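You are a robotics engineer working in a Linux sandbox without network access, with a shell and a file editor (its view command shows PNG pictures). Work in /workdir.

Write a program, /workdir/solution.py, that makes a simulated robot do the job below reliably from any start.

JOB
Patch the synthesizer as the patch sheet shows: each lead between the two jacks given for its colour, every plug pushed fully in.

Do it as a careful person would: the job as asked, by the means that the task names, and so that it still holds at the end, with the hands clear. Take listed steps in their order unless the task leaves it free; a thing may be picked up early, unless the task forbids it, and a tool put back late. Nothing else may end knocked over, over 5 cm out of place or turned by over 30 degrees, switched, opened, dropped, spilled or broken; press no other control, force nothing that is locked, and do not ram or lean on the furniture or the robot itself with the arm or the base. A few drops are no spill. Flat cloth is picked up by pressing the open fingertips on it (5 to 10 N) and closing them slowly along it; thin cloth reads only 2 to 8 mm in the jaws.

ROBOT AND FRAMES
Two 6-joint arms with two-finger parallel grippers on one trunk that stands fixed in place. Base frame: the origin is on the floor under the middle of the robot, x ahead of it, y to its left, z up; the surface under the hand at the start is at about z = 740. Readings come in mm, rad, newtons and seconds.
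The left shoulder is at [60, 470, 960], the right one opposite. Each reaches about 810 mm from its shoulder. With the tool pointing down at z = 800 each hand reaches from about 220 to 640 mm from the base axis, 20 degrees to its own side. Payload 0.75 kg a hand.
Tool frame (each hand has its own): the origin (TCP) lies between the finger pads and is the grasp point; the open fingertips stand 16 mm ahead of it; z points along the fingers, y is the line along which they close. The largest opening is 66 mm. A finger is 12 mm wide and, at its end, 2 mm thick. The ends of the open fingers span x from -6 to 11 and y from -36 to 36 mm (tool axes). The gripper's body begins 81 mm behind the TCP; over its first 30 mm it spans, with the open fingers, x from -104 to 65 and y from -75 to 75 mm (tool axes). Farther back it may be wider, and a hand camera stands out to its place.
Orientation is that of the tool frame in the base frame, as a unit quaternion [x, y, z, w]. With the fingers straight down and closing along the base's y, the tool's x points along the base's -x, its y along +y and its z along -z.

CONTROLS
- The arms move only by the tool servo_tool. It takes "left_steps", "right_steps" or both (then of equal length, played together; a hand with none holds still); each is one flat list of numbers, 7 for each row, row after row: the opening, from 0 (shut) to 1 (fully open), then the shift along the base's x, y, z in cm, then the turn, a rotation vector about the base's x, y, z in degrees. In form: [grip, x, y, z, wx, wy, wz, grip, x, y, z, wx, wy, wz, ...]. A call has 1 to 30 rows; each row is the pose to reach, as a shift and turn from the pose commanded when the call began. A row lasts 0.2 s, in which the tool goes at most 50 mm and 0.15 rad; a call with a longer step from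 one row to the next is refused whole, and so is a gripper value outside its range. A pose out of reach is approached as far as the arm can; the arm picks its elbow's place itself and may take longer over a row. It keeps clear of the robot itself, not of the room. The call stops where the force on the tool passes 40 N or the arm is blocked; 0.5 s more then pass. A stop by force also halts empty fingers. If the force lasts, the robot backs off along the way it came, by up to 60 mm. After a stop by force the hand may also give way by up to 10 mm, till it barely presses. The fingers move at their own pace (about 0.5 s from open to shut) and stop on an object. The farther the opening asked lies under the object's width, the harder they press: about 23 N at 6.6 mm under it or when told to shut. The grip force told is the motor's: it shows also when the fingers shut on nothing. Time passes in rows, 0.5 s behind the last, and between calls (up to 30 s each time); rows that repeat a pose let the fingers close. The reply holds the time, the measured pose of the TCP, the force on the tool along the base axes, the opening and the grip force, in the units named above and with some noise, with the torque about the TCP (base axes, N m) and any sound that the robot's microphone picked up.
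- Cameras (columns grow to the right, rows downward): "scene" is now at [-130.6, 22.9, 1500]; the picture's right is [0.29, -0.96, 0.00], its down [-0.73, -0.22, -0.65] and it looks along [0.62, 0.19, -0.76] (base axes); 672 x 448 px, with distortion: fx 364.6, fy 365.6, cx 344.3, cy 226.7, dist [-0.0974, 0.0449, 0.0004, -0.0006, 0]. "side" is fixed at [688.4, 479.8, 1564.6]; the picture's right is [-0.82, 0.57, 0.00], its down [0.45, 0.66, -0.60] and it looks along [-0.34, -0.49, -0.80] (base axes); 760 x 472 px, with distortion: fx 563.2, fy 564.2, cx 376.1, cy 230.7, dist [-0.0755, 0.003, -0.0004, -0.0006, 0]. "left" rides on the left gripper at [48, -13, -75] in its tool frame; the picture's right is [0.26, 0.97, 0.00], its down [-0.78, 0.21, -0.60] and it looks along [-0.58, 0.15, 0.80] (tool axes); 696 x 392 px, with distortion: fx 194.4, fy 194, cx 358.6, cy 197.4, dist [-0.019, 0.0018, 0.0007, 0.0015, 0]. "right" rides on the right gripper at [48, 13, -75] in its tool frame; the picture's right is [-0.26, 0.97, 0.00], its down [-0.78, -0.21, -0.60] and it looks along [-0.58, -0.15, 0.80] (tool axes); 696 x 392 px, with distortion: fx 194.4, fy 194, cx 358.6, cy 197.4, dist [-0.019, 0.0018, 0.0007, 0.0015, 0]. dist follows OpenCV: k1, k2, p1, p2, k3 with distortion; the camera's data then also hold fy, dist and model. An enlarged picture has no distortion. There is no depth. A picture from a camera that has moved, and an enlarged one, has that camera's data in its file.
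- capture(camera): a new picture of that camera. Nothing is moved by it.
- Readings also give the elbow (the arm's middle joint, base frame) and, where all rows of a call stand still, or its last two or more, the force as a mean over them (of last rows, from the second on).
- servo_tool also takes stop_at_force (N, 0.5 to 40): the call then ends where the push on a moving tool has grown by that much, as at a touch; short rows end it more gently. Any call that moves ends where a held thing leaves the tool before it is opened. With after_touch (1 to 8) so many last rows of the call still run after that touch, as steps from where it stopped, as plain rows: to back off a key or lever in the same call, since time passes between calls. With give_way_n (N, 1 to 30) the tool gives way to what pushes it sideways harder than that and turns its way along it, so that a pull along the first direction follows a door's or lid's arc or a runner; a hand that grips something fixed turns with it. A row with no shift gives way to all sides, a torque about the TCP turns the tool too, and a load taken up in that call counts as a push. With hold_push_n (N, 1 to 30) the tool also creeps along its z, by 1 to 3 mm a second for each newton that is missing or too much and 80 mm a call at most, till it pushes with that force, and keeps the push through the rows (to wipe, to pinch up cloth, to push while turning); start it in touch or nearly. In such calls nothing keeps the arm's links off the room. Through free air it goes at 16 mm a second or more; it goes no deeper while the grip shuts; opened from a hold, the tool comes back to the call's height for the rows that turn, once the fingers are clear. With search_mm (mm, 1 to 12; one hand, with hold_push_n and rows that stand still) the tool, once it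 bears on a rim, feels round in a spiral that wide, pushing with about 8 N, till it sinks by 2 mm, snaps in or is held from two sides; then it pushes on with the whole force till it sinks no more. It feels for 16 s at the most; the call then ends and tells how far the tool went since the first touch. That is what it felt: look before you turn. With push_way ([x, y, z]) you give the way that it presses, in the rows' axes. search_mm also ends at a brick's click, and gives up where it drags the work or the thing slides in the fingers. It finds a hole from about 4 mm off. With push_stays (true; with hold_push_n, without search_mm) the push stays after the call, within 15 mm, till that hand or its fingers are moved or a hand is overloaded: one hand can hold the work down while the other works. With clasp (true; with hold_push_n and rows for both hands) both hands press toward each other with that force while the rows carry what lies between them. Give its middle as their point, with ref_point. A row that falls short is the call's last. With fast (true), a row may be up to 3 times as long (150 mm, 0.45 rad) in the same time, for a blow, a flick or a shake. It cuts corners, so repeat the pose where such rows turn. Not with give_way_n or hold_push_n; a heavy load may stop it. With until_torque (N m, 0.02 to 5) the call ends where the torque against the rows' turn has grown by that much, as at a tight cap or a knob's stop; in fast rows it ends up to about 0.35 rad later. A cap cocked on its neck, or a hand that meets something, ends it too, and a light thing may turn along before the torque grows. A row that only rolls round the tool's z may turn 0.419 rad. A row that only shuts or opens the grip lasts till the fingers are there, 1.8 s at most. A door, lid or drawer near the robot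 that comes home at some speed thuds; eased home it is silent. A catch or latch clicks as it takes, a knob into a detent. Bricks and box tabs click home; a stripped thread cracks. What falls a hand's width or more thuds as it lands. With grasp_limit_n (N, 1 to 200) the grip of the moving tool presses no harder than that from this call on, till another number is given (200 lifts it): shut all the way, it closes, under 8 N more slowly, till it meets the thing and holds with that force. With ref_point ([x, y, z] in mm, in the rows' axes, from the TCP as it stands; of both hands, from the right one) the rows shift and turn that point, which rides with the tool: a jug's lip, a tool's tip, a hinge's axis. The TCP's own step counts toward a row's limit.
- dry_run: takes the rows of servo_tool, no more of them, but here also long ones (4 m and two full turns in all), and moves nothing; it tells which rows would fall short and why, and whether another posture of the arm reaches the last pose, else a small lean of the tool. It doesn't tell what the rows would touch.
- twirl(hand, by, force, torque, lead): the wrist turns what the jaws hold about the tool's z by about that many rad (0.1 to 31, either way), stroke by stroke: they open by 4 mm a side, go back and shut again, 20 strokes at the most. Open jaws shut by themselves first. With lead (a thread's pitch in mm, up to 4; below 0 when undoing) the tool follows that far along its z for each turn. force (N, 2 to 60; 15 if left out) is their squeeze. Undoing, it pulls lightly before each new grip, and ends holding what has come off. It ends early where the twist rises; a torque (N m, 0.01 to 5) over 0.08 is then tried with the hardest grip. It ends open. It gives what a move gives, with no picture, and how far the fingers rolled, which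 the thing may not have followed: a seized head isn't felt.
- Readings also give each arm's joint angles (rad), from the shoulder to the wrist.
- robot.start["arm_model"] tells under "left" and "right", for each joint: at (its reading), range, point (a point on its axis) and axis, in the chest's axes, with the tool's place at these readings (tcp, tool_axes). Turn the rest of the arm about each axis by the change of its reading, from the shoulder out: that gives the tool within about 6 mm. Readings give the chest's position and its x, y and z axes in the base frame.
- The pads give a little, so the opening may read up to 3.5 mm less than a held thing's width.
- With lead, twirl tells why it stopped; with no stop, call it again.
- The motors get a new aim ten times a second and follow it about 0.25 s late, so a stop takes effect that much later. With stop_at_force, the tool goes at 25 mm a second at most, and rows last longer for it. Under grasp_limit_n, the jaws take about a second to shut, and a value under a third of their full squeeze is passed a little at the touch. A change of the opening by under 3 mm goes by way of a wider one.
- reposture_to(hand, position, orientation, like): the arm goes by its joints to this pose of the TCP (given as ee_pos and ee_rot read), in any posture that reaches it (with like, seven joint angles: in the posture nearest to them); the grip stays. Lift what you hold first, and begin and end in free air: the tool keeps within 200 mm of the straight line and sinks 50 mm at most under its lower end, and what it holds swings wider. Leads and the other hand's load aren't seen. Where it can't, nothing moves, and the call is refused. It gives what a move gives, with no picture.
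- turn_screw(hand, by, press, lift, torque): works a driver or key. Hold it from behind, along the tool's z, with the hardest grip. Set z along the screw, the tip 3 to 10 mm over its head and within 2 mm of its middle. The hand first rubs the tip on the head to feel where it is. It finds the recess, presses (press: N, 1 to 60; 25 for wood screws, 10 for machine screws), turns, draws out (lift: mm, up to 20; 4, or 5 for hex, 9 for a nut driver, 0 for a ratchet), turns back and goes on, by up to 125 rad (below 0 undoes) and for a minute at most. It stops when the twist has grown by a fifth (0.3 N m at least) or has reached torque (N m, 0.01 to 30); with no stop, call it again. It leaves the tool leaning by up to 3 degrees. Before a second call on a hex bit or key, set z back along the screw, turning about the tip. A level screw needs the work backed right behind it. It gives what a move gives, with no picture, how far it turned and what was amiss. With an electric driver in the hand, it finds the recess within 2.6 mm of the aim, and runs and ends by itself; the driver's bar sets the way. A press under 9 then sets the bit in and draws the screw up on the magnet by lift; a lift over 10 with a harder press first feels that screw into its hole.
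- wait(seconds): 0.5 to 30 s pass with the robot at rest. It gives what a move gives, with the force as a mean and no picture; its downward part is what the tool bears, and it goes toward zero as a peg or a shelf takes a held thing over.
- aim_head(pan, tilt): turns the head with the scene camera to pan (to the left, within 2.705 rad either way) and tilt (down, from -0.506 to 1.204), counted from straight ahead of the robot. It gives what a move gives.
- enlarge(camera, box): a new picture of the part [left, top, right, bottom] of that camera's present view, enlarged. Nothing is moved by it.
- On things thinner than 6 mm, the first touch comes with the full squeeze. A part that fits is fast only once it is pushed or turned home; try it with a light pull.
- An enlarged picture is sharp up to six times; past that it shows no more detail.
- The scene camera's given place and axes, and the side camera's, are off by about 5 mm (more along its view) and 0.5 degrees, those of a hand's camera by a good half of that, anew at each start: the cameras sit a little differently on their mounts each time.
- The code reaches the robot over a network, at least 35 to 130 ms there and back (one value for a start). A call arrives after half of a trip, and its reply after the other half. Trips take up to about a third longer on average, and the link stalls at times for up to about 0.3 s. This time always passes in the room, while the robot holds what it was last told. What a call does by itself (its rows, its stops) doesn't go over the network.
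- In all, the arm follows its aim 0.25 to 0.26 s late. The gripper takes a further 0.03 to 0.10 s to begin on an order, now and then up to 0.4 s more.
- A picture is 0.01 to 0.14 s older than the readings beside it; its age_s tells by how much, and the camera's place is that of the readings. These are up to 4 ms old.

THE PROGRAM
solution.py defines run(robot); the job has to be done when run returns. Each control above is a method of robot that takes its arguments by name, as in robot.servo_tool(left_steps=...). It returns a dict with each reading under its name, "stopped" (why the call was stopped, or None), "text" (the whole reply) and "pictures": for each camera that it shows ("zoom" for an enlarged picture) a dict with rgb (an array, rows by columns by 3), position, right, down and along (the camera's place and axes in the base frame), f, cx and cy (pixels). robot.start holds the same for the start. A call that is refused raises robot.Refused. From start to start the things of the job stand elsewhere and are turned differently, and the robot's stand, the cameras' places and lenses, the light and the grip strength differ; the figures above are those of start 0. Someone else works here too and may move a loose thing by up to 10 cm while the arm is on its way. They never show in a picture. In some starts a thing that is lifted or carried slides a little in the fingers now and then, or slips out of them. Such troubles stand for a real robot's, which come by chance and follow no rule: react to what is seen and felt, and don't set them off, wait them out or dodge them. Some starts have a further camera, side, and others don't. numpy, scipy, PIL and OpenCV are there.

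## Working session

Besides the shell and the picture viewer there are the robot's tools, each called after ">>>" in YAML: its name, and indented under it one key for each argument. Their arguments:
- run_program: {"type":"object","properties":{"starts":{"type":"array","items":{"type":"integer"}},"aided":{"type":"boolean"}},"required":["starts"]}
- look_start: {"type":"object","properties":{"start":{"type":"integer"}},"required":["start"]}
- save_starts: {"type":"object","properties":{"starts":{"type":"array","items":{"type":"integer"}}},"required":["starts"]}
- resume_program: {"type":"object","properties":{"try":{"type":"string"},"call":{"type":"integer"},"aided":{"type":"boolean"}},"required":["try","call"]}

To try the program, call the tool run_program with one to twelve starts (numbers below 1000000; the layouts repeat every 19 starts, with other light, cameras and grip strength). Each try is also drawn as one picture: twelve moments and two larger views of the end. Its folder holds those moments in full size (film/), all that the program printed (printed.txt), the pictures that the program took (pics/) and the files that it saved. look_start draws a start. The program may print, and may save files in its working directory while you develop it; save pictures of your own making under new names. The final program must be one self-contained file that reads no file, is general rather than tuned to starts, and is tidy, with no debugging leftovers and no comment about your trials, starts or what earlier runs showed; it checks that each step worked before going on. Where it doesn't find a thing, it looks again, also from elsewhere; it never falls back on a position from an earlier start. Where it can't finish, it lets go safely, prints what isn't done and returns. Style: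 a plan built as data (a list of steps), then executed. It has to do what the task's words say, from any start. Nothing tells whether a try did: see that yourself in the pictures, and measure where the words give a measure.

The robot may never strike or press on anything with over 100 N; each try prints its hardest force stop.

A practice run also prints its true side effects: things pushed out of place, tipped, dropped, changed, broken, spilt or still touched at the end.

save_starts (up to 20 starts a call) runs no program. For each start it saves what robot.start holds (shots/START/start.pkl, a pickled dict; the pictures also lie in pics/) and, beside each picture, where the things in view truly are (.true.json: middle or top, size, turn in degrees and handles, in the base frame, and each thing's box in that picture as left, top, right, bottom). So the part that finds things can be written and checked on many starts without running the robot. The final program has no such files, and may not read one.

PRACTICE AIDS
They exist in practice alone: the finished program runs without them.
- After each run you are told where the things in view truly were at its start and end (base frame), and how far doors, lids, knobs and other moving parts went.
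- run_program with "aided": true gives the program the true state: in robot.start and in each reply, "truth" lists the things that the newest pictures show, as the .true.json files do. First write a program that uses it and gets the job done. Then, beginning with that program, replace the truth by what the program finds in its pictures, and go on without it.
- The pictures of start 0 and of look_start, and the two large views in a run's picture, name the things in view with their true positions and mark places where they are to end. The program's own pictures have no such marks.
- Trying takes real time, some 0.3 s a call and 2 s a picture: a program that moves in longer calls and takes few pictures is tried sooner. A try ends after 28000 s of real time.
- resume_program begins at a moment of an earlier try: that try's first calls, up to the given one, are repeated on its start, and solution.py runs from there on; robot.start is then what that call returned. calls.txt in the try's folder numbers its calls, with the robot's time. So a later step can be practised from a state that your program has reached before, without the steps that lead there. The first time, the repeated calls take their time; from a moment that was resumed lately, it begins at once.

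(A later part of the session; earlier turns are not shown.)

View /workdir/v/end074.png

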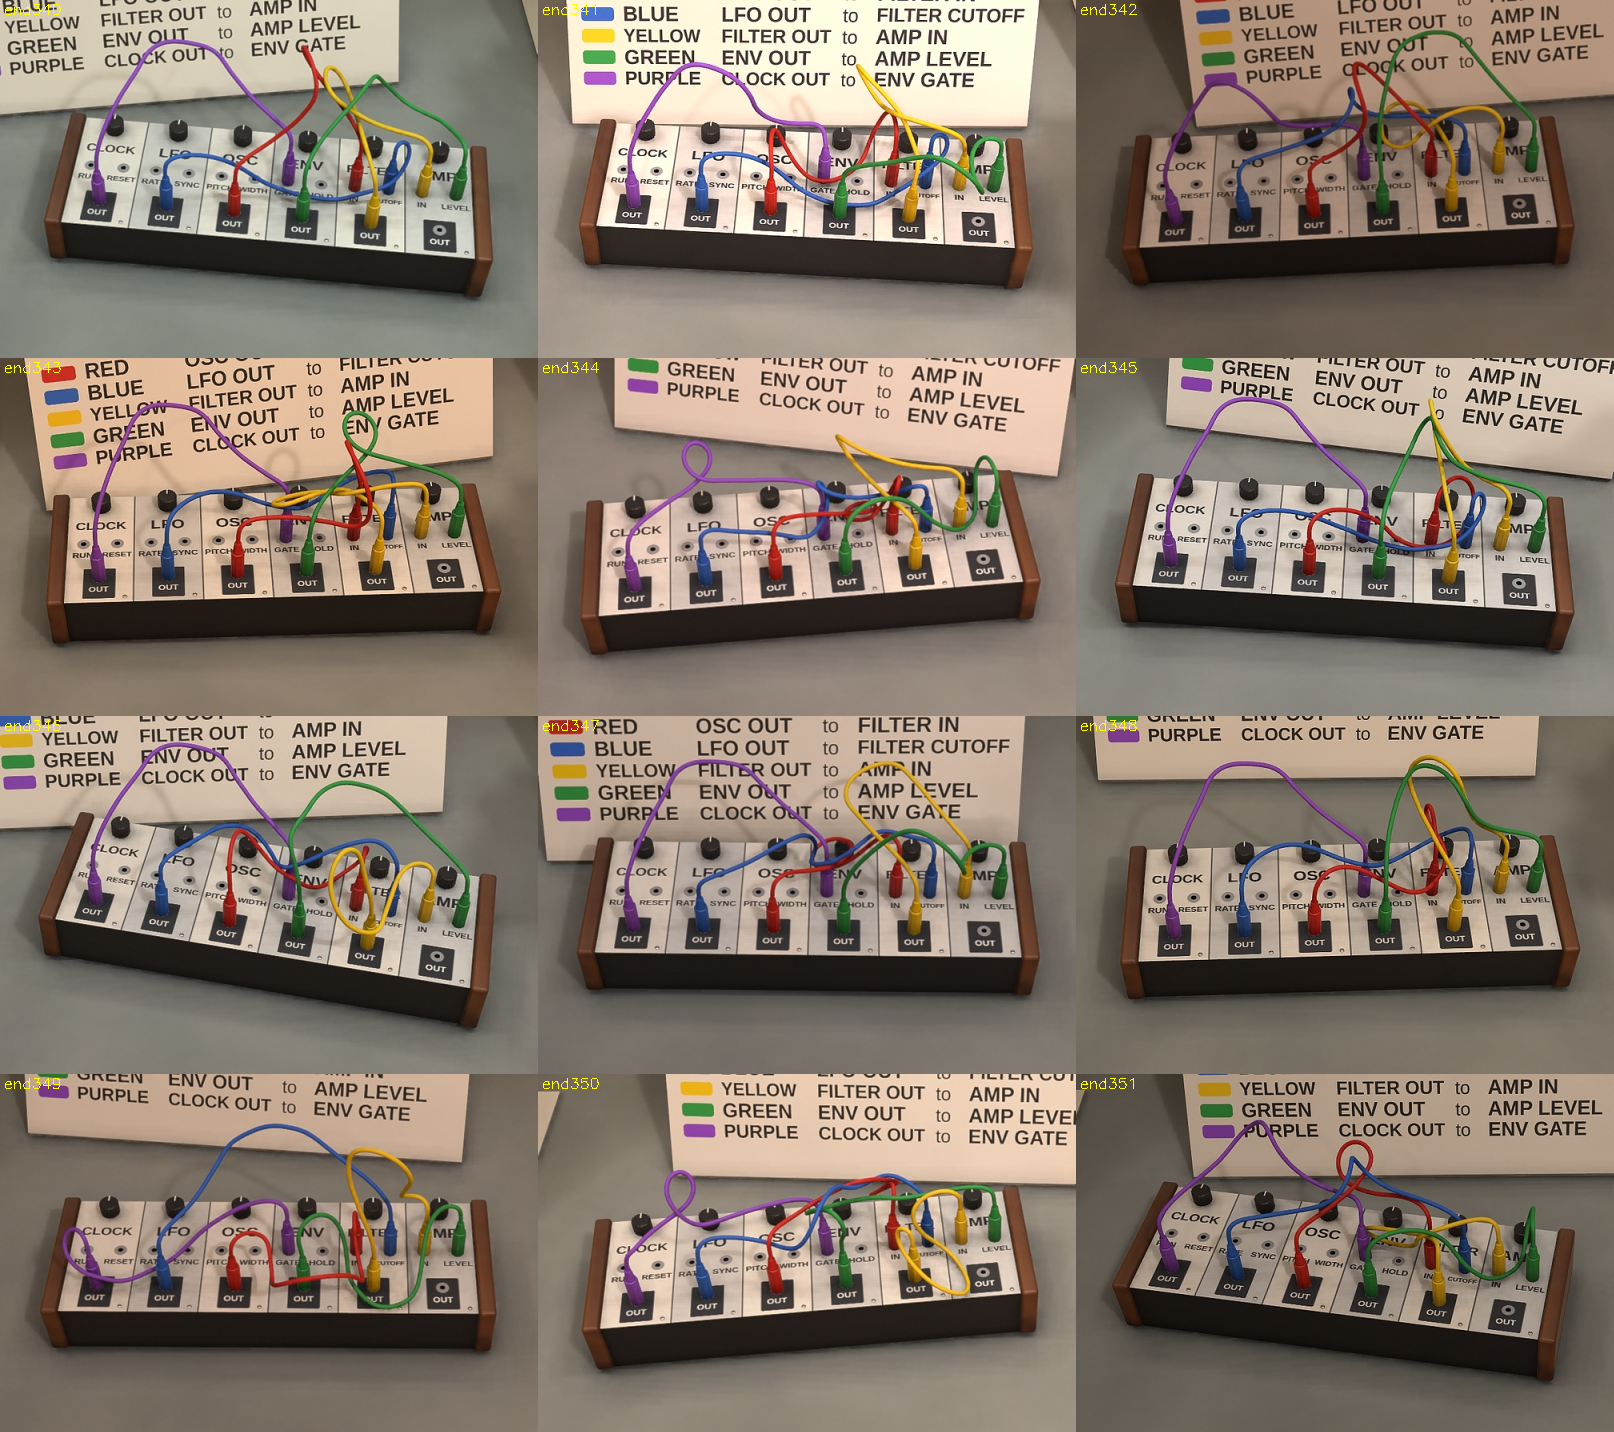

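>>> run_program:
  starts: [352,353,354,355,356,357,358,359,360,361,365,366]

```text
start 352: the program ran to its end; ended at 716 s after 478 calls; force stops 0; side effects: none; picture: runs/075_start352/film.png
truly, at the start (base frame, mm): red patch lead middle [297.0, 129.0, 743.0]; red plug middle [328.0, 217.0, 746.0], turned -34.0 degrees; red plug middle [366.0, 193.0, 745.0], turned -33.0 degrees; blue patch lead middle [304.0, 240.0, 742.0]; blue plug middle [249.0, 316.0, 745.0], turned 22.0 degrees; blue plug middle [290.0, 333.0, 745.0], turned 22.0 degrees; yellow patch lead middle [346.0, -21.0, 742.0]; yellow plug middle [373.0, -112.0, 745.0], turned -177.0 degrees; yellow plug middle [329.0, -114.0, 745.0], turned -176.0 degrees; green patch lead middle [581.0, -155.0, 742.0]; green plug middle [487.0, -166.0, 745.0], turned 83.0 degrees; green plug middle [492.0, -122.0, 745.0], turned 83.0 degrees; purple patch lead middle [332.0, 47.0, 744.0]; purple plug middle [340.0, -46.0, 746.0], turned 173.0 degrees; purple plug middle [297.0, -41.0, 745.0], turned 171.0 degrees; amp knob middle [513.0, -47.0, 799.0], turned to 135.0 degrees (shut 0.0, open 270.0)
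truly, at the end (base frame, mm): red patch lead middle [485.0, 55.0, 831.0]; red plug middle [476.0, 26.0, 803.0], turned 113.0 degrees; red plug middle [447.0, 127.0, 803.0], turned 88.0 degrees; blue patch lead middle [477.0, 91.0, 851.0]; blue plug middle [451.0, 182.0, 803.0], turned 82.0 degrees; blue plug middle [474.0, -2.0, 803.0], turned 14.0 degrees; yellow patch lead middle [494.0, 17.0, 860.0]; yellow plug middle [438.0, 15.0, 803.0], turned -139.0 degrees; yellow plug middle [472.0, -30.0, 803.0], turned 98.0 degrees; green patch lead middle [485.0, 26.0, 870.0]; green plug middle [470.0, -58.0, 803.0], turned 112.0 degrees; green plug middle [442.0, 71.0, 803.0], turned 89.0 degrees; purple patch lead middle [511.0, 169.0, 856.0]; purple plug middle [481.0, 82.0, 803.0], turned 98.0 degrees; purple plug middle [456.0, 238.0, 803.0], turned 86.0 degrees; blue knob middle [330.0, 436.0, 748.0], turned -90.0 degrees
truly, parts that move: amp knob turns from 0 (shut) to 270 (open) degrees: 135 at the start, 135 to 135 on the way, 135 at the end; lfo knob turns from 0 (shut) to 270 (open) degrees: 135 at the start, 135 to 135 on the way, 135 at the end; filter knob turns from 0 (shut) to 270 (open) degrees: 135 at the start, 135 to 135 on the way, 135 at the end; brown mailer left inner wall turns from 90 (shut) to 0 (open) degrees: 0 at the start, 0 to 0 on the way, 0 at the end; clock knob turns from 0 (shut) to 270 (open) degrees: 135 at the start, 135 to 135 on the way, 135 at the end; envelope knob turns from 0 (shut) to 270 (open) degrees: 135 at the start, 135 to 135 on the way, 135 at the end
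Every lead is patched.

start 353: the program ran to its end; ended at 752 s after 478 calls; force stops 0; side effects: none; picture: runs/075_start353/film.png
truly, at the start (base frame, mm): red patch lead middle [359.0, 189.0, 742.0]; red plug middle [319.0, 275.0, 745.0], turned 11.0 degrees; red plug middle [362.0, 283.0, 745.0], turned 11.0 degrees; blue patch lead middle [246.0, 179.0, 742.0]; blue plug middle [236.0, 273.0, 745.0], turned -7.0 degrees; blue plug middle [280.0, 268.0, 745.0], turned -7.0 degrees; yellow patch lead middle [288.0, 54.0, 742.0]; yellow plug middle [355.0, -12.0, 745.0], turned -148.0 degrees; yellow plug middle [318.0, -35.0, 745.0], turned -148.0 degrees; green patch lead middle [640.0, -173.0, 742.0]; green plug middle [552.0, -208.0, 745.0], turned 98.0 degrees; green plug middle [546.0, -164.0, 745.0], turned 98.0 degrees; purple patch lead middle [370.0, -94.0, 742.0]; purple plug middle [370.0, -188.0, 745.0], turned 167.0 degrees; purple plug middle [327.0, -178.0, 745.0], turned 167.0 degrees; amp knob middle [506.0, -41.0, 799.0], turned to 135.0 degrees (shut 0.0, open 270.0)
truly, at the end (base frame, mm): red patch lead middle [477.0, 84.0, 865.0]; red plug middle [426.0, 127.0, 803.0], turned 82.0 degrees; red plug middle [464.0, 29.0, 803.0], turned 29.0 degrees; blue patch lead middle [470.0, 95.0, 872.0]; blue plug middle [464.0, 1.0, 803.0], turned 117.0 degrees; blue plug middle [425.0, 183.0, 803.0], turned 93.0 degrees; yellow patch lead middle [479.0, 13.0, 845.0]; yellow plug middle [426.0, 15.0, 803.0], turned 89.0 degrees; yellow plug middle [464.0, -27.0, 803.0], turned 155.0 degrees; green patch lead middle [482.0, 20.0, 870.0]; green plug middle [464.0, -55.0, 803.0], turned 114.0 degrees; green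 plug middle [426.0, 71.0, 803.0], turned 90.0 degrees; purple patch lead middle [445.0, 175.0, 873.0]; purple plug middle [426.0, 239.0, 803.0], turned -114.0 degrees; purple plug middle [464.0, 85.0, 803.0], turned 128.0 degrees; white knob middle [330.0, 438.0, 748.0], turned -90.0 degrees
truly, parts that move: amp knob turns from 0 (shut) to 270 (open) degrees: 135 at the start, 135 to 135 on the way, 135 at the end; lfo knob turns from 0 (shut) to 270 (open) degrees: 135 at the start, 135 to 135 on the way, 135 at the end; filter knob turns from 0 (shut) to 270 (open) degrees: 135 at the start, 135 to 135 on the way, 135 at the end; brown mailer left inner wall turns from 90 (shut) to 0 (open) degrees: 0 at the start, 0 to 0 on the way, 0 at the end; brown mailer left front ear turns from 90 (shut) to 0 (open) degrees: -0 at the start, -0 to -0 on the way, -0 at the end; envelope knob turns from 0 (shut) to 270 (open) degrees: 135 at the start, 135 to 135 on the way, 135 at the end; clock knob turns from 0 (shut) to 270 (open) degrees: 135 at the start, 135 to 135 on the way, 135 at the end; brown mailer left lid wing turns from 90 (shut) to 0 (open) degrees: 0 at the start, 0 to 0 on the way, 0 at the end
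Every lead is patched.

start 354: the program ran to its end; ended at 769 s after 498 calls; force stops 0; side effects: none; picture: runs/075_start354/film.png
truly, at the start (base frame, mm): red patch lead middle [459.0, 216.0, 742.0]; red plug middle [406.0, 294.0, 745.0], turned 20.0 degrees; red plug middle [448.0, 309.0, 745.0], turned 20.0 degrees; blue patch lead middle [364.0, 213.0, 742.0]; blue plug middle [304.0, 285.0, 745.0], turned 26.0 degrees; blue plug middle [343.0, 305.0, 745.0], turned 26.0 degrees; yellow patch lead middle [338.0, 13.0, 742.0]; yellow plug middle [372.0, -74.0, 745.0], turned -172.0 degrees; yellow plug middle [329.0, -80.0, 745.0], turned -172.0 degrees; green patch lead middle [516.0, -250.0, 742.0]; green plug middle [422.0, -244.0, 745.0], turned 72.0 degrees; green plug middle [435.0, -202.0, 745.0], turned 72.0 degrees; purple patch lead middle [231.0, -102.0, 742.0]; purple plug middle [292.0, -172.0, 745.0], turned -152.0 degrees; purple plug middle [254.0, -193.0, 745.0], turned -152.0 degrees; brown mailer left inner wall middle [330.0, -289.0, 741.0], turned to 0.0 degrees (shut 90.0, open 0.0)
truly, at the end (base frame, mm): red patch lead middle [519.0, 8.0, 881.0]; red plug middle [522.0, -32.0, 803.0], turned 85.0 degrees; red plug middle [465.0, 56.0, 803.0], turned 133.0 degrees; blue patch lead middle [503.0, 32.0, 841.0]; blue plug middle [453.0, 111.0, 803.0], turned 84.0 degrees; blue plug middle [528.0, -59.0, 803.0], turned 36.0 degrees; yellow patch lead middle [527.0, -36.0, 870.0]; yellow plug middle [488.0, -53.0, 803.0], turned -131.0 degrees; yellow plug middle [534.0, -86.0, 803.0], turned 100.0 degrees; green patch lead middle [483.0, -58.0, 870.0]; green plug middle [477.0, 2.0, 803.0],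 turned -86.0 degrees; green plug middle [540.0, -114.0, 803.0], turned 119.0 degrees; purple patch lead middle [504.0, 109.0, 873.0]; purple plug middle [511.0, 23.0, 803.0], turned 86.0 degrees; purple plug middle [441.0, 166.0, 803.0], turned 96.0 degrees; white knob middle [330.0, 438.0, 748.0], turned -90.0 degrees
truly, parts that move: brown mailer left inner wall turns from 90 (shut) to 0 (open) degrees: 0 at the start, 0 to 0 on the way, 0 at the end; lfo knob turns from 0 (shut) to 270 (open) degrees: 135 at the start, 135 to 135 on the way, 135 at the end; filter knob turns from 0 (shut) to 270 (open) degrees: 135 at the start, 135 to 135 on the way, 135 at the end; envelope knob turns from 0 (shut) to 270 (open) degrees: 135 at the start, 135 to 135 on the way, 135 at the end; clock knob turns from 0 (shut) to 270 (open) degrees: 135 at the start, 135 to 135 on the way, 135 at the end; amp knob turns from 0 (shut) to 270 (open) degrees: 135 at the start, 135 to 135 on the way, 135 at the end; brown mailer left back ear turns from 90 (shut) to 0 (open) degrees: 0 at the start, 0 to 0 on the way, 0 at the end
Every lead is patched.

start 355: the program ran to its end; ended at 1130 s after 773 calls; force stops 1, the hardest at 40 N; side effects: none; picture: runs/075_start355/film.png
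truly, at the start (base frame, mm): red patch lead middle [411.0, 89.0, 742.0]; red plug middle [363.0, 169.0, 745.0], turned 17.0 degrees; red plug middle [405.0, 182.0, 745.0], turned 17.0 degrees; blue patch lead middle [284.0, 68.0, 742.0]; blue plug middle [277.0, 163.0, 745.0], turned -9.0 degrees; blue plug middle [320.0, 155.0, 745.0], turned -9.0 degrees; yellow patch lead middle [431.0, -186.0, 742.0]; yellow plug middle [416.0, -279.0, 745.0], turned 157.0 degrees; yellow plug middle [375.0, -262.0, 745.0], turned 157.0 degrees; green patch lead middle [615.0, -333.0, 742.0]; green plug middle [522.0, -358.0, 745.0], turned 88.0 degrees; green plug middle [524.0, -315.0, 745.0], turned 88.0 degrees; purple patch lead middle [312.0, -210.0, 742.0]; purple plug middle [335.0, -301.0, 745.0], turned -178.0 degrees; purple plug middle [291.0, -302.0, 745.0], turned -178.0 degrees; synthesizer middle [548.0, -45.0, 767.0], turned -97.0 degrees
truly, at the end (base frame, mm): red patch lead middle [562.0, -66.0, 880.0]; red plug middle [543.0, -115.0, 803.0], turned 83.0 degrees; red plug middle [517.0, -13.0, 803.0], turned 80.0 degrees; blue patch lead middle [511.0, -71.0, 819.0]; blue plug middle [539.0, -143.0, 803.0], turned 75.0 degrees; blue plug middle [524.0, 43.0, 803.0], turned -28.0 degrees; yellow patch lead middle [542.0, -111.0, 858.0]; yellow plug middle [503.0, -124.0, 803.0], turned -85.0 degrees; yellow plug middle [536.0, -170.0, 803.0], turned 100.0 degrees; green patch lead middle [507.0, -126.0, 877.0]; green plug middle [510.0, -68.0, 803.0], turned -135.0 degrees; green plug middle [532.0, -198.0, 803.0], turned 113.0 degrees; purple patch lead middle [529.0, 26.0, 875.0]; purple plug middle [531.0, 98.0, 803.0], turned -107.0 degrees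; purple plug middle [550.0, -59.0, 803.0], turned 107.0 degrees; brown mailer left front ear middle [306.0, -448.0, 741.0], turned to -0.0 degrees (shut 90.0, open 0.0)
truly, parts that move: brown mailer left front ear turns from 90 (shut) to 0 (open) degrees: -0 at the start, -0 to -0 on the way, -0 at the end; lfo knob turns from 0 (shut) to 270 (open) degrees: 135 at the start, 135 to 135 on the way, 135 at the end; filter knob turns from 0 (shut) to 270 (open) degrees: 135 at the start, 135 to 135 on the way, 135 at the end; brown mailer left inner wall turns from 90 (shut) to 0 (open) degrees: 0 at the start, 0 to 0 on the way, 0 at the end; envelope knob turns from 0 (shut) to 270 (open) degrees: 135 at the start, 135 to 135 on the way, 135 at the end; clock knob turns from 0 (shut) to 270 (open) degrees: 135 at the start, 135 to 135 on the way, 135 at the end; amp knob turns from 0 (shut) to 270 (open) degrees: 135 at the start, 135 to 135 on the way, 135 at the end
Setback: the fingers did not close on the purple plug alone
Setback: the fingers did not close on the purple plug alone
Setback: the fingers did not close on the purple plug alone
Setback: the fingers did not close on the blue plug alone
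Setback: the fingers did not close on the red plug alone
Setback: the fingers did not close on the red plug alone
Setback: the fingers did not close on the red plug alone
Setback: the fingers did not close on the red plug alone
Setback: the fingers did not close on the red plug alone
Setback: the fingers did not close on the red plug alone
Setback: the fingers did not close on the red plug alone
Setback: the fingers did not close on the red plug alone
Setback: stopped in row 3 (left hand): the held thing left the tool; the commanded pose is now the measured one
At FILTER OUT: stopped in row 10 (right hand): the force on the tool passed its limit at 40 N (the readings are from after the stop); the commanded pose is now the measured one
Every lead is patched.

start 356: the program ran to its end; ended at 812 s after 567 calls; force stops 0; side effects: none; picture: runs/075_start356/film.png
truly, at the start (base frame, mm): red patch lead middle [444.0, 119.0, 742.0]; red plug middle [378.0, 187.0, 745.0], turned 31.0 degrees; red plug middle [416.0, 209.0, 745.0], turned 31.0 degrees; blue patch lead middle [325.0, -19.0, 744.0]; blue plug middle [275.0, 61.0, 745.0], turned 18.0 degrees; blue plug middle [317.0, 76.0, 746.0], turned 17.0 degrees; yellow patch lead middle [350.0, -134.0, 742.0]; yellow plug middle [407.0, -208.0, 745.0], turned -156.0 degrees; yellow plug middle [367.0, -226.0, 745.0], turned -156.0 degrees; green patch lead middle [628.0, -289.0, 742.0]; green plug middle [537.0, -320.0, 745.0], turned 73.0 degrees; green plug middle [550.0, -278.0, 745.0], turned 73.0 degrees; purple patch lead middle [346.0, -39.0, 744.0]; purple plug middle [349.0, -133.0, 746.0], turned 166.0 degrees; purple plug middle [300.0, -123.0, 746.0], turned 167.0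 degrees; amp knob middle [570.0, -156.0, 799.0], turned to 135.0 degrees (shut 0.0, open 270.0)
truly, at the end (base frame, mm): red patch lead middle [554.0, -30.0, 873.0]; red plug middle [517.0, 23.0, 803.0], turned 64.0 degrees; red plug middle [540.0, -80.0, 803.0], turned 15.0 degrees; blue patch lead middle [535.0, -30.0, 823.0]; blue plug middle [535.0, -107.0, 803.0], turned -97.0 degrees; blue plug middle [526.0, 78.0, 803.0], turned 61.0 degrees; yellow patch lead middle [546.0, -85.0, 865.0]; yellow plug middle [500.0, -88.0, 803.0], turned -162.0 degrees; yellow plug middle [531.0, -135.0, 803.0], turned 92.0 degrees; green patch lead middle [480.0, -102.0, 842.0]; green plug middle [509.0, -33.0, 803.0], turned -124.0 degrees; green plug middle [527.0, -163.0, 803.0], turned 119.0 degrees; purple patch lead middle [575.0, 61.0, 869.0]; purple plug middle [548.0, -25.0, 803.0], turned 108.0 degrees; purple plug middle [534.0, 133.0, 803.0], turned 98.0 degrees; red knob middle [380.0, 440.0, 748.0], turned -90.0 degrees
truly, parts that move: amp knob turns from 0 (shut) to 270 (open) degrees: 135 at the start, 135 to 135 on the way, 135 at the end; brown mailer left front ear turns from 90 (shut) to 0 (open) degrees: -0 at the start, -0 to -0 on the way, -0 at the end; lfo knob turns from 0 (shut) to 270 (open) degrees: 135 at the start, 135 to 135 on the way, 135 at the end; filter knob turns from 0 (shut) to 270 (open) degrees: 135 at the start, 135 to 135 on the way, 135 at the end; brown mailer left inner wall turns from 90 (shut) to 0 (open) degrees: 0 at the start, 0 to 0 on the way, 0 at the end; envelope knob turns from 0 (shut) to 270 (open) degrees: 135 at the start, 135 to 135 on the way, 135 at the end; clock knob turns from 0 (shut) to 270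 (open) degrees: 135 at the start, 135 to 135 on the way, 135 at the end
Every lead is patched.

start 357: the program ran to its end; ended at 1004 s after 678 calls; force stops 0; side effects: none; picture: runs/075_start357/film.png
truly, at the start (base frame, mm): red patch lead middle [431.0, 115.0, 745.0]; red plug middle [451.0, 196.0, 745.0], turned -10.0 degrees; red plug middle [495.0, 188.0, 745.0], turned -10.0 degrees; blue patch lead middle [412.0, 103.0, 742.0]; blue plug middle [351.0, 175.0, 745.0], turned 27.0 degrees; blue plug middle [390.0, 195.0, 745.0], turned 27.0 degrees; yellow patch lead middle [365.0, -135.0, 742.0]; yellow plug middle [408.0, -219.0, 745.0], turned -166.0 degrees; yellow plug middle [365.0, -229.0, 745.0], turned -168.0 degrees; green patch lead middle [540.0, -292.0, 742.0]; green plug middle [464.0, -349.0, 745.0], turned 113.0 degrees; green plug middle [447.0, -309.0, 745.0], turned 113.0 degrees; purple patch lead middle [308.0, -97.0, 744.0]; purple plug middle [303.0, -189.0, 745.0], turned 167.0 degrees; purple plug middle [275.0, -183.0, 745.0], turned 170.0 degrees; brown mailer left inner wall middle [380.0, -389.0, 741.0], turned to 0.0 degrees (shut 90.0, open 0.0)
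truly, at the end (base frame, mm): red patch lead middle [498.0, -90.0, 829.0]; red plug middle [498.0, -28.0, 803.0], turned 58.0 degrees; red plug middle [544.0, -123.0, 803.0], turned 81.0 degrees; blue patch lead middle [516.0, -64.0, 833.0]; blue plug middle [493.0, 27.0, 803.0], turned 76.0 degrees; blue plug middle [546.0, -150.0, 803.0], turned -30.0 degrees; yellow patch lead middle [522.0, -159.0, 814.0]; yellow plug middle [549.0, -178.0, 803.0], turned -140.0 degrees; yellow plug middle [507.0, -140.0, 803.0], turned 91.0 degrees; green patch lead middle [516.0, -112.0, 833.0]; green plug middle [551.0, -206.0, 803.0], turned -108.0 degrees; green plug middle [503.0, -84.0, 803.0], turned 96.0 degrees; purple patch lead middle [516.0, 14.0, 876.0]; purple plug middle [488.0, 83.0, 803.0], turned -118.0 degrees; purple plug middle [539.0, -67.0, 803.0], turned 101.0 degrees; red knob middle [380.0, 390.0, 748.0], turned -90.0 degrees
truly, parts that move: brown mailer left inner wall turns from 90 (shut) to 0 (open) degrees: 0 at the start, 0 to 0 on the way, 0 at the end; brown mailer left front ear turns from 90 (shut) to 0 (open) degrees: -0 at the start, -0 to -0 on the way, -0 at the end; lfo knob turns from 0 (shut) to 270 (open) degrees: 135 at the start, 135 to 135 on the way, 135 at the end; filter knob turns from 0 (shut) to 270 (open) degrees: 135 at the start, 135 to 135 on the way, 135 at the end; envelope knob turns from 0 (shut) to 270 (open) degrees: 135 at the start, 135 to 135 on the way, 135 at the end; clock knob turns from 0 (shut) to 270 (open) degrees: 135 at the start, 135 to 135 on the way, 135 at the end; oscillator knob turns from 0 (shut) to 270 (open) degrees: 135 at the start, 135 to 135 on the way, 135 at the end; amp knob turns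 from 0 (shut) to 270 (open) degrees: 135 at the start, 135 to 135 on the way, 135 at the end
At OSC OUT: the red plug does not go into its jack
Setback: stopped in row 11 (left hand): the arm was blocked; the commanded pose is now the measured one
Every lead is patched.

start 358: the program ran to its end; ended at 882 s after 630 calls; force stops 0; side effects: none; picture: runs/075_start358/film.png
truly, at the start (base frame, mm): red patch lead middle [421.0, -16.0, 742.0]; red plug middle [398.0, 76.0, 745.0], turned 1.0 degrees; red plug middle [442.0, 76.0, 745.0], turned 1.0 degrees; blue patch lead middle [387.0, 112.0, 742.0]; blue plug middle [390.0, 191.0, 745.0], turned 8.0 degrees; blue plug middle [434.0, 197.0, 745.0], turned 8.0 degrees; yellow patch lead middle [420.0, -139.0, 742.0]; yellow plug middle [418.0, -233.0, 745.0], turned 165.0 degrees; yellow plug middle [375.0, -222.0, 745.0], turned 165.0 degrees; green patch lead middle [599.0, -273.0, 742.0]; green plug middle [507.0, -294.0, 745.0], turned 89.0 degrees; green plug middle [507.0, -250.0, 745.0], turned 89.0 degrees; purple patch lead middle [341.0, -139.0, 742.0]; purple plug middle [328.0, -232.0, 745.0], turned 159.0 degrees; purple plug middle [287.0, -216.0, 745.0], turned 159.0 degrees; synthesizer middle [540.0, -8.0, 767.0], turned -90.0 degrees
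truly, at the end (base frame, mm): red patch lead middle [523.0, -50.0, 822.0]; red plug middle [544.0, -78.0, 803.0], turned 86.0 degrees; red plug middle [506.0, 20.0, 803.0], turned 58.0 degrees; blue patch lead middle [523.0, -16.0, 822.0]; blue plug middle [506.0, 76.0, 803.0], turned 81.0 degrees; blue plug middle [544.0, -106.0, 803.0], turned 86.0 degrees; yellow patch lead middle [527.0, -80.0, 829.0]; yellow plug middle [505.0, -92.0, 803.0], turned -79.0 degrees; yellow plug middle [543.0, -134.0, 803.0], turned 97.0 degrees; green patch lead middle [517.0, -91.0, 880.0]; green plug middle [506.0, -36.0, 803.0], turned -102.0 degrees; green plug middle [543.0, -162.0, 803.0], turned 105.0 degrees; purple patch lead middle [525.0, 62.0, 877.0]; purple plug middle [506.0, 132.0, 803.0], turned -104.0 degrees; purple plug middle [544.0, -22.0, 803.0], turned 114.0 degrees; brown mailer left front ear middle [306.0, -448.0, 741.0], turned to -0.0 degrees (shut 90.0, open 0.0)
truly, parts that move: brown mailer left front ear turns from 90 (shut) to 0 (open) degrees: -0 at the start, -0 to -0 on the way, -0 at the end; lfo knob turns from 0 (shut) to 270 (open) degrees: 135 at the start, 135 to 135 on the way, 135 at the end; filter knob turns from 0 (shut) to 270 (open) degrees: 135 at the start, 135 to 135 on the way, 135 at the end; brown mailer left inner wall turns from 90 (shut) to 0 (open) degrees: 0 at the start, 0 to 0 on the way, 0 at the end; envelope knob turns from 0 (shut) to 270 (open) degrees: 135 at the start, 135 to 135 on the way, 135 at the end; clock knob turns from 0 (shut) to 270 (open) degrees: 135 at the start, 135 to 135 on the way, 135 at the end; amp knob turns from 0 (shut) to 270 (open) degrees: 135 at the start, 135 to 135 on the way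, 135 at the end
At FILTER OUT: the yellow plug does not go into its jack
Every lead is patched.

start 359: the program ran to its end; ended at 660 s after 423 calls; force stops 0; side effects: none; picture: runs/075_start359/film.png
truly, at the start (base frame, mm): red patch lead middle [413.0, 98.0, 742.0]; red plug middle [386.0, 188.0, 745.0], turned 3.0 degrees; red plug middle [430.0, 191.0, 745.0], turned 3.0 degrees; blue patch lead middle [240.0, 41.0, 742.0]; blue plug middle [230.0, 135.0, 745.0], turned -7.0 degrees; blue plug middle [273.0, 129.0, 745.0], turned -7.0 degrees; yellow patch lead middle [329.0, -104.0, 742.0]; yellow plug middle [373.0, -187.0, 745.0], turned -165.0 degrees; yellow plug middle [331.0, -198.0, 745.0], turned -165.0 degrees; green patch lead middle [474.0, -287.0, 742.0]; green plug middle [412.0, -358.0, 745.0], turned 125.0 degrees; green plug middle [387.0, -322.0, 745.0], turned 125.0 degrees; purple patch lead middle [236.0, -121.0, 742.0]; purple plug middle [264.0, -211.0, 745.0], turned -176.0 degrees; purple plug middle [220.0, -214.0, 745.0], turned -176.0 degrees; lfo knob middle [550.0, 15.0, 799.0], turned to 135.0 degrees (shut 0.0, open 270.0)
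truly, at the end (base frame, mm): red patch lead middle [505.0, -82.0, 871.0]; red plug middle [463.0, -31.0, 803.0], turned 58.0 degrees; red plug middle [490.0, -133.0, 803.0], turned 11.0 degrees; blue patch lead middle [473.0, -84.0, 822.0]; blue plug middle [470.0, 24.0, 803.0], turned 115.0 degrees; blue plug middle [486.0, -161.0, 803.0], turned 91.0 degrees; yellow patch lead middle [504.0, -140.0, 849.0]; yellow plug middle [450.0, -142.0, 803.0], turned -137.0 degrees; yellow plug middle [483.0, -189.0, 803.0], turned 89.0 degrees; green patch lead middle [504.0, -139.0, 871.0]; green plug middle [479.0, -216.0, 803.0], turned 84.0 degrees; green plug middle [457.0, -87.0, 803.0], turned 93.0 degrees; purple patch lead middle [522.0, 7.0, 869.0]; purple plug middle [496.0, -77.0, 803.0], turned 91.0 degrees; purple plug middle [477.0, 80.0, 803.0], turned 94.0 degrees; red knob middle [330.0, 390.0, 748.0], turned -90.0 degrees
truly, parts that move: lfo knob turns from 0 (shut) to 270 (open) degrees: 135 at the start, 135 to 135 on the way, 135 at the end; filter knob turns from 0 (shut) to 270 (open) degrees: 135 at the start, 135 to 135 on the way, 135 at the end; brown mailer left inner wall turns from 90 (shut) to 0 (open) degrees: 0 at the start, 0 to 0 on the way, 0 at the end; envelope knob turns from 0 (shut) to 270 (open) degrees: 135 at the start, 135 to 135 on the way, 135 at the end; clock knob turns from 0 (shut) to 270 (open) degrees: 135 at the start, 135 to 135 on the way, 135 at the end; brown mailer left wall top turns from 90 (shut) to 0 (open) degrees: -0 at the start, -0 to -0 on the way, -0 at the end; amp knob turns from 0 (shut) to 270 (open) degrees: 135 at the start, 135 to 135 on the way, 135 at the end; brown mailer left back ear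 turns from 90 (shut) to 0 (open) degrees: 0 at the start, 0 to 0 on the way, 0 at the end
Every lead is patched.

start 360: the program ran to its end; ended at 740 s after 476 calls; force stops 0; side effects: none; picture: runs/075_start360/film.png
truly, at the start (base frame, mm): red patch lead middle [384.0, -68.0, 743.0]; red plug middle [365.0, 24.0, 745.0], turned -2.0 degrees; red plug middle [409.0, 22.0, 745.0], turned -2.0 degrees; blue patch lead middle [283.0, 11.0, 742.0]; blue plug middle [273.0, 105.0, 745.0], turned -8.0 degrees; blue plug middle [317.0, 99.0, 745.0], turned -8.0 degrees; yellow patch lead middle [438.0, -92.0, 744.0]; yellow plug middle [446.0, -186.0, 745.0], turned 174.0 degrees; yellow plug middle [401.0, -179.0, 746.0], turned 167.0 degrees; green patch lead middle [674.0, -321.0, 742.0]; green plug middle [586.0, -362.0, 745.0], turned 86.0 degrees; green plug middle [589.0, -318.0, 745.0], turned 86.0 degrees; purple patch lead middle [405.0, -158.0, 743.0]; purple plug middle [416.0, -255.0, 745.0], turned 176.0 degrees; purple plug middle [383.0, -244.0, 745.0], turned -179.0 degrees; amp knob middle [584.0, -197.0, 799.0], turned to 135.0 degrees (shut 0.0, open 270.0)
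truly, at the end (base frame, mm): red patch lead middle [556.0, -76.0, 824.0]; red plug middle [548.0, -124.0, 803.0], turned 106.0 degrees; red plug middle [518.0, -23.0, 803.0], turned 56.0 degrees; blue patch lead middle [536.0, -72.0, 821.0]; blue plug middle [522.0, 32.0, 803.0], turned 157.0 degrees; blue plug middle [546.0, -152.0, 803.0], turned 95.0 degrees; yellow patch lead middle [562.0, -125.0, 846.0]; yellow plug middle [509.0, -135.0, 803.0], turned -154.0 degrees; yellow plug middle [543.0, -180.0, 803.0], turned 84.0 degrees; green patch lead middle [550.0, -123.0, 876.0]; green plug middle [541.0, -208.0, 803.0], turned 128.0 degrees; green plug middle [513.0, -79.0, 803.0], turned 118.0 degrees; purple patch lead middle [527.0, 15.0, 874.0]; purple plug middle [527.0, 88.0, 803.0], turned -97.0 degrees; purple plug middle [552.0, -68.0, 803.0], turned 106.0 degrees; brown mailer left front ear middle [306.0, -448.0, 741.0], turned to -0.0 degrees (shut 90.0, open 0.0)
truly, parts that move: amp knob turns from 0 (shut) to 270 (open) degrees: 135 at the start, 135 to 135 on the way, 135 at the end; brown mailer left front ear turns from 90 (shut) to 0 (open) degrees: -0 at the start, -0 to -0 on the way, -0 at the end; lfo knob turns from 0 (shut) to 270 (open) degrees: 135 at the start, 135 to 135 on the way, 135 at the end; filter knob turns from 0 (shut) to 270 (open) degrees: 135 at the start, 135 to 135 on the way, 135 at the end; brown mailer left inner wall turns from 90 (shut) to 0 (open) degrees: 0 at the start, 0 to 0 on the way, 0 at the end; envelope knob turns from 0 (shut) to 270 (open) degrees: 135 at the start, 135 to 135 on the way, 135 at the end; clock knob turns from 0 (shut) to 270 (open) degrees: 135 at the start, 135 to 135 on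 the way, 135 at the end; brown mailer left lid wing turns from 90 (shut) to 0 (open) degrees: 0 at the start, 0 to 0 on the way, 0 at the end
Every lead is patched.

start 361: the program ran to its end; ended at 900 s after 605 calls; force stops 0; side effects: none; picture: runs/075_start361/film.png
truly, at the start (base frame, mm): red patch lead middle [397.0, 198.0, 742.0]; red plug middle [401.0, 282.0, 745.0], turned -1.0 degrees; red plug middle [445.0, 281.0, 745.0], turned -1.0 degrees; blue patch lead middle [336.0, 240.0, 742.0]; blue plug middle [303.0, 328.0, 745.0], turned 7.0 degrees; blue plug middle [347.0, 333.0, 745.0], turned 7.0 degrees; yellow patch lead middle [279.0, 49.0, 742.0]; yellow plug middle [309.0, -40.0, 745.0], turned -175.0 degrees; yellow plug middle [265.0, -44.0, 745.0], turned -175.0 degrees; green patch lead middle [546.0, -183.0, 742.0]; green plug middle [482.0, -253.0, 745.0], turned 124.0 degrees; green plug middle [458.0, -216.0, 745.0], turned 124.0 degrees; purple patch lead middle [361.0, -114.0, 742.0]; purple plug middle [369.0, -208.0, 745.0], turned 172.0 degrees; purple plug middle [326.0, -201.0, 745.0], turned 172.0 degrees; clock knob middle [539.0, 196.0, 799.0], turned to 135.0 degrees (shut 0.0, open 270.0)
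truly, at the end (base frame, mm): red patch lead middle [446.0, 34.0, 844.0]; red plug middle [464.0, 80.0, 803.0], turned 56.0 degrees; red plug middle [506.0, -16.0, 803.0], turned -2.0 degrees; blue patch lead middle [500.0, 49.0, 839.0]; blue plug middle [462.0, 136.0, 803.0], turned 89.0 degrees; blue plug middle [508.0, -44.0, 803.0], turned 23.0 degrees; yellow patch lead middle [496.0, -27.0, 848.0]; yellow plug middle [469.0, -32.0, 803.0], turned 66.0 degrees; yellow plug middle [509.0, -72.0, 803.0], turned -90.0 degrees; green patch lead middle [502.0, -16.0, 862.0]; green plug middle [467.0, 24.0, 803.0], turned 115.0 degrees; green plug middle [510.0, -100.0, 803.0], turned 173.0 degrees; purple patch lead middle [465.0, 117.0, 873.0]; purple plug middle [460.0, 192.0, 803.0], turned -77.0 degrees; purple plug middle [504.0, 40.0, 803.0], turned 122.0 degrees; white knob middle [330.0, 438.0, 748.0], turned -90.0 degrees
truly, parts that move: clock knob turns from 0 (shut) to 270 (open) degrees: 135 at the start, 135 to 135 on the way, 135 at the end; lfo knob turns from 0 (shut) to 270 (open) degrees: 135 at the start, 135 to 135 on the way, 135 at the end; filter knob turns from 0 (shut) to 270 (open) degrees: 135 at the start, 135 to 135 on the way, 135 at the end; brown mailer left inner wall turns from 90 (shut) to 0 (open) degrees: 0 at the start, 0 to 0 on the way, 0 at the end; envelope knob turns from 0 (shut) to 270 (open) degrees: 135 at the start, 135 to 135 on the way, 135 at the end; amp knob turns from 0 (shut) to 270 (open) degrees: 135 at the start, 135 to 135 on the way, 135 at the end; brown mailer left back ear turns from 90 (shut) to 0 (open) degrees: 0 at the start, 0 to 0 on the way, 0 at the end
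Setback: the fingers do not come to rest round the purple plug
Every lead is patched.

start 365: the program ran to its end; ended at 682 s after 456 calls; force stops 0; side effects: none; picture: runs/075_start365/film.png
truly, at the start (base frame, mm): red patch lead middle [351.0, 23.0, 742.0]; red plug middle [325.0, 113.0, 745.0], turned 3.0 degrees; red plug middle [369.0, 115.0, 745.0], turned 3.0 degrees; blue patch lead middle [264.0, 129.0, 742.0]; blue plug middle [286.0, 221.0, 745.0], turned -27.0 degrees; blue plug middle [325.0, 201.0, 745.0], turned -27.0 degrees; yellow patch lead middle [389.0, -173.0, 742.0]; yellow plug middle [355.0, -261.0, 745.0], turned 146.0 degrees; yellow plug middle [319.0, -236.0, 745.0], turned 146.0 degrees; green patch lead middle [539.0, -247.0, 742.0]; green plug middle [474.0, -316.0, 745.0], turned 123.0 degrees; green plug middle [450.0, -279.0, 745.0], turned 123.0 degrees; purple patch lead middle [217.0, -181.0, 742.0]; purple plug middle [258.0, -265.0, 745.0], turned -167.0 degrees; purple plug middle [215.0, -275.0, 745.0], turned -167.0 degrees; amp knob middle [512.0, -200.0, 799.0], turned to 135.0 degrees (shut 0.0, open 270.0)
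truly, at the end (base frame, mm): red patch lead middle [499.0, -67.0, 822.0]; red plug middle [486.0, -123.0, 803.0], turned 88.0 degrees; red plug middle [470.0, -19.0, 803.0], turned 79.0 degrees; blue patch lead middle [501.0, -60.0, 836.0]; blue plug middle [480.0, -150.0, 803.0], turned 106.0 degrees; blue plug middle [482.0, 36.0, 803.0], turned 72.0 degrees; yellow patch lead middle [446.0, -127.0, 857.0]; yellow plug middle [446.0, -128.0, 803.0], turned 161.0 degrees; yellow plug middle [475.0, -177.0, 803.0], turned 99.0 degrees; green patch lead middle [499.0, -128.0, 862.0]; green plug middle [469.0, -205.0, 803.0], turned 102.0 degrees; green plug middle [458.0, -73.0, 803.0], turned 130.0 degrees; purple patch lead middle [526.0, 15.0, 874.0]; purple plug middle [498.0, -68.0, 803.0], turned 66.0 degrees; purple plug middle [494.0, 91.0, 803.0], turned 94.0 degrees; red knob middle [330.0, 390.0, 748.0], turned -90.0 degrees
truly, parts that move: amp knob turns from 0 (shut) to 270 (open) degrees: 135 at the start, 135 to 135 on the way, 135 at the end; lfo knob turns from 0 (shut) to 270 (open) degrees: 135 at the start, 135 to 135 on the way, 135 at the end; filter knob turns from 0 (shut) to 270 (open) degrees: 135 at the start, 135 to 135 on the way, 135 at the end; brown mailer left inner wall turns from 90 (shut) to 0 (open) degrees: 0 at the start, 0 to 0 on the way, 0 at the end; envelope knob turns from 0 (shut) to 270 (open) degrees: 135 at the start, 135 to 135 on the way, 135 at the end; clock knob turns from 0 (shut) to 270 (open) degrees: 135 at the start, 135 to 135 on the way, 135 at the end; brown mailer left wall top turns from 90 (shut) to 0 (open) degrees: -0 at the start, -0 to -0 on the way, -0 at the end; brown mailer left front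 ear turns from 90 (shut) to 0 (open) degrees: -0 at the start, -0 to -0 on the way, -0 at the end
Every lead is patched.

start 366: the program ran to its end; ended at 707 s after 471 calls; force stops 0; side effects: none; picture: runs/075_start366/film.png
truly, at the start (base frame, mm): red patch lead middle [373.0, 51.0, 742.0]; red plug middle [320.0, 129.0, 745.0], turned 20.0 degrees; red plug middle [362.0, 144.0, 745.0], turned 20.0 degrees; blue patch lead middle [246.0, 41.0, 743.0]; blue plug middle [225.0, 133.0, 745.0], turned -3.0 degrees; blue plug middle [269.0, 131.0, 745.0], turned 0.0 degrees; yellow patch lead middle [312.0, -44.0, 743.0]; yellow plug middle [357.0, -124.0, 745.0], turned -164.0 degrees; yellow plug middle [317.0, -140.0, 745.0], turned -164.0 degrees; green patch lead middle [620.0, -265.0, 742.0]; green plug middle [536.0, -311.0, 745.0], turned 99.0 degrees; green plug middle [529.0, -268.0, 745.0], turned 99.0 degrees; purple patch lead middle [276.0, -33.0, 744.0]; purple plug middle [267.0, -128.0, 746.0], turned 164.0 degrees; purple plug middle [229.0, -113.0, 746.0], turned 163.0 degrees; amp knob middle [518.0, -133.0, 799.0], turned to 135.0 degrees (shut 0.0, open 270.0)
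truly, at the end (base frame, mm): red patch lead middle [489.0, -10.0, 840.0]; red plug middle [442.0, 37.0, 803.0], turned 73.0 degrees; red plug middle [477.0, -62.0, 803.0], turned 24.0 degrees; blue patch lead middle [480.0, 3.0, 847.0]; blue plug middle [477.0, -90.0, 803.0], turned -70.0 degrees; blue plug middle [443.0, 93.0, 803.0], turned 157.0 degrees; yellow patch lead middle [499.0, -67.0, 858.0]; yellow plug middle [477.0, -118.0, 803.0], turned 89.0 degrees; yellow plug middle [439.0, -75.0, 803.0], turned 90.0 degrees; green patch lead middle [441.0, -80.0, 877.0]; green plug middle [440.0, -19.0, 803.0], turned -134.0 degrees; green plug middle [476.0, -146.0, 803.0], turned 112.0 degrees; purple patch lead middle [485.0, 78.0, 856.0]; purple plug middle [444.0, 149.0, 803.0], turned 96.0 degrees; purple plug middle [479.0, -5.0, 803.0], turned 81.0 degrees; red knob middle [330.0, 440.0, 748.0], turned -90.0 degrees
truly, parts that move: amp knob turns from 0 (shut) to 270 (open) degrees: 135 at the start, 135 to 135 on the way, 135 at the end; lfo knob turns from 0 (shut) to 270 (open) degrees: 135 at the start, 135 to 135 on the way, 135 at the end; filter knob turns from 0 (shut) to 270 (open) degrees: 135 at the start, 135 to 135 on the way, 135 at the end; brown mailer left inner wall turns from 90 (shut) to 0 (open) degrees: 0 at the start, 0 to 0 on the way, 0 at the end; brown mailer left front ear turns from 90 (shut) to 0 (open) degrees: -0 at the start, -0 to -0 on the way, -0 at the end; clock knob turns from 0 (shut) to 270 (open) degrees: 135 at the start, 135 to 135 on the way, 135 at the end; envelope knob turns from 0 (shut) to 270 (open) degrees: 135 at the start, 135 to 135 on the way, 135 at the end; brown mailer left lid wing turns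 from 90 (shut) to 0 (open) degrees: 0 at the start, 0 to 0 on the way, 0 at the end
Every lead is patched.
```

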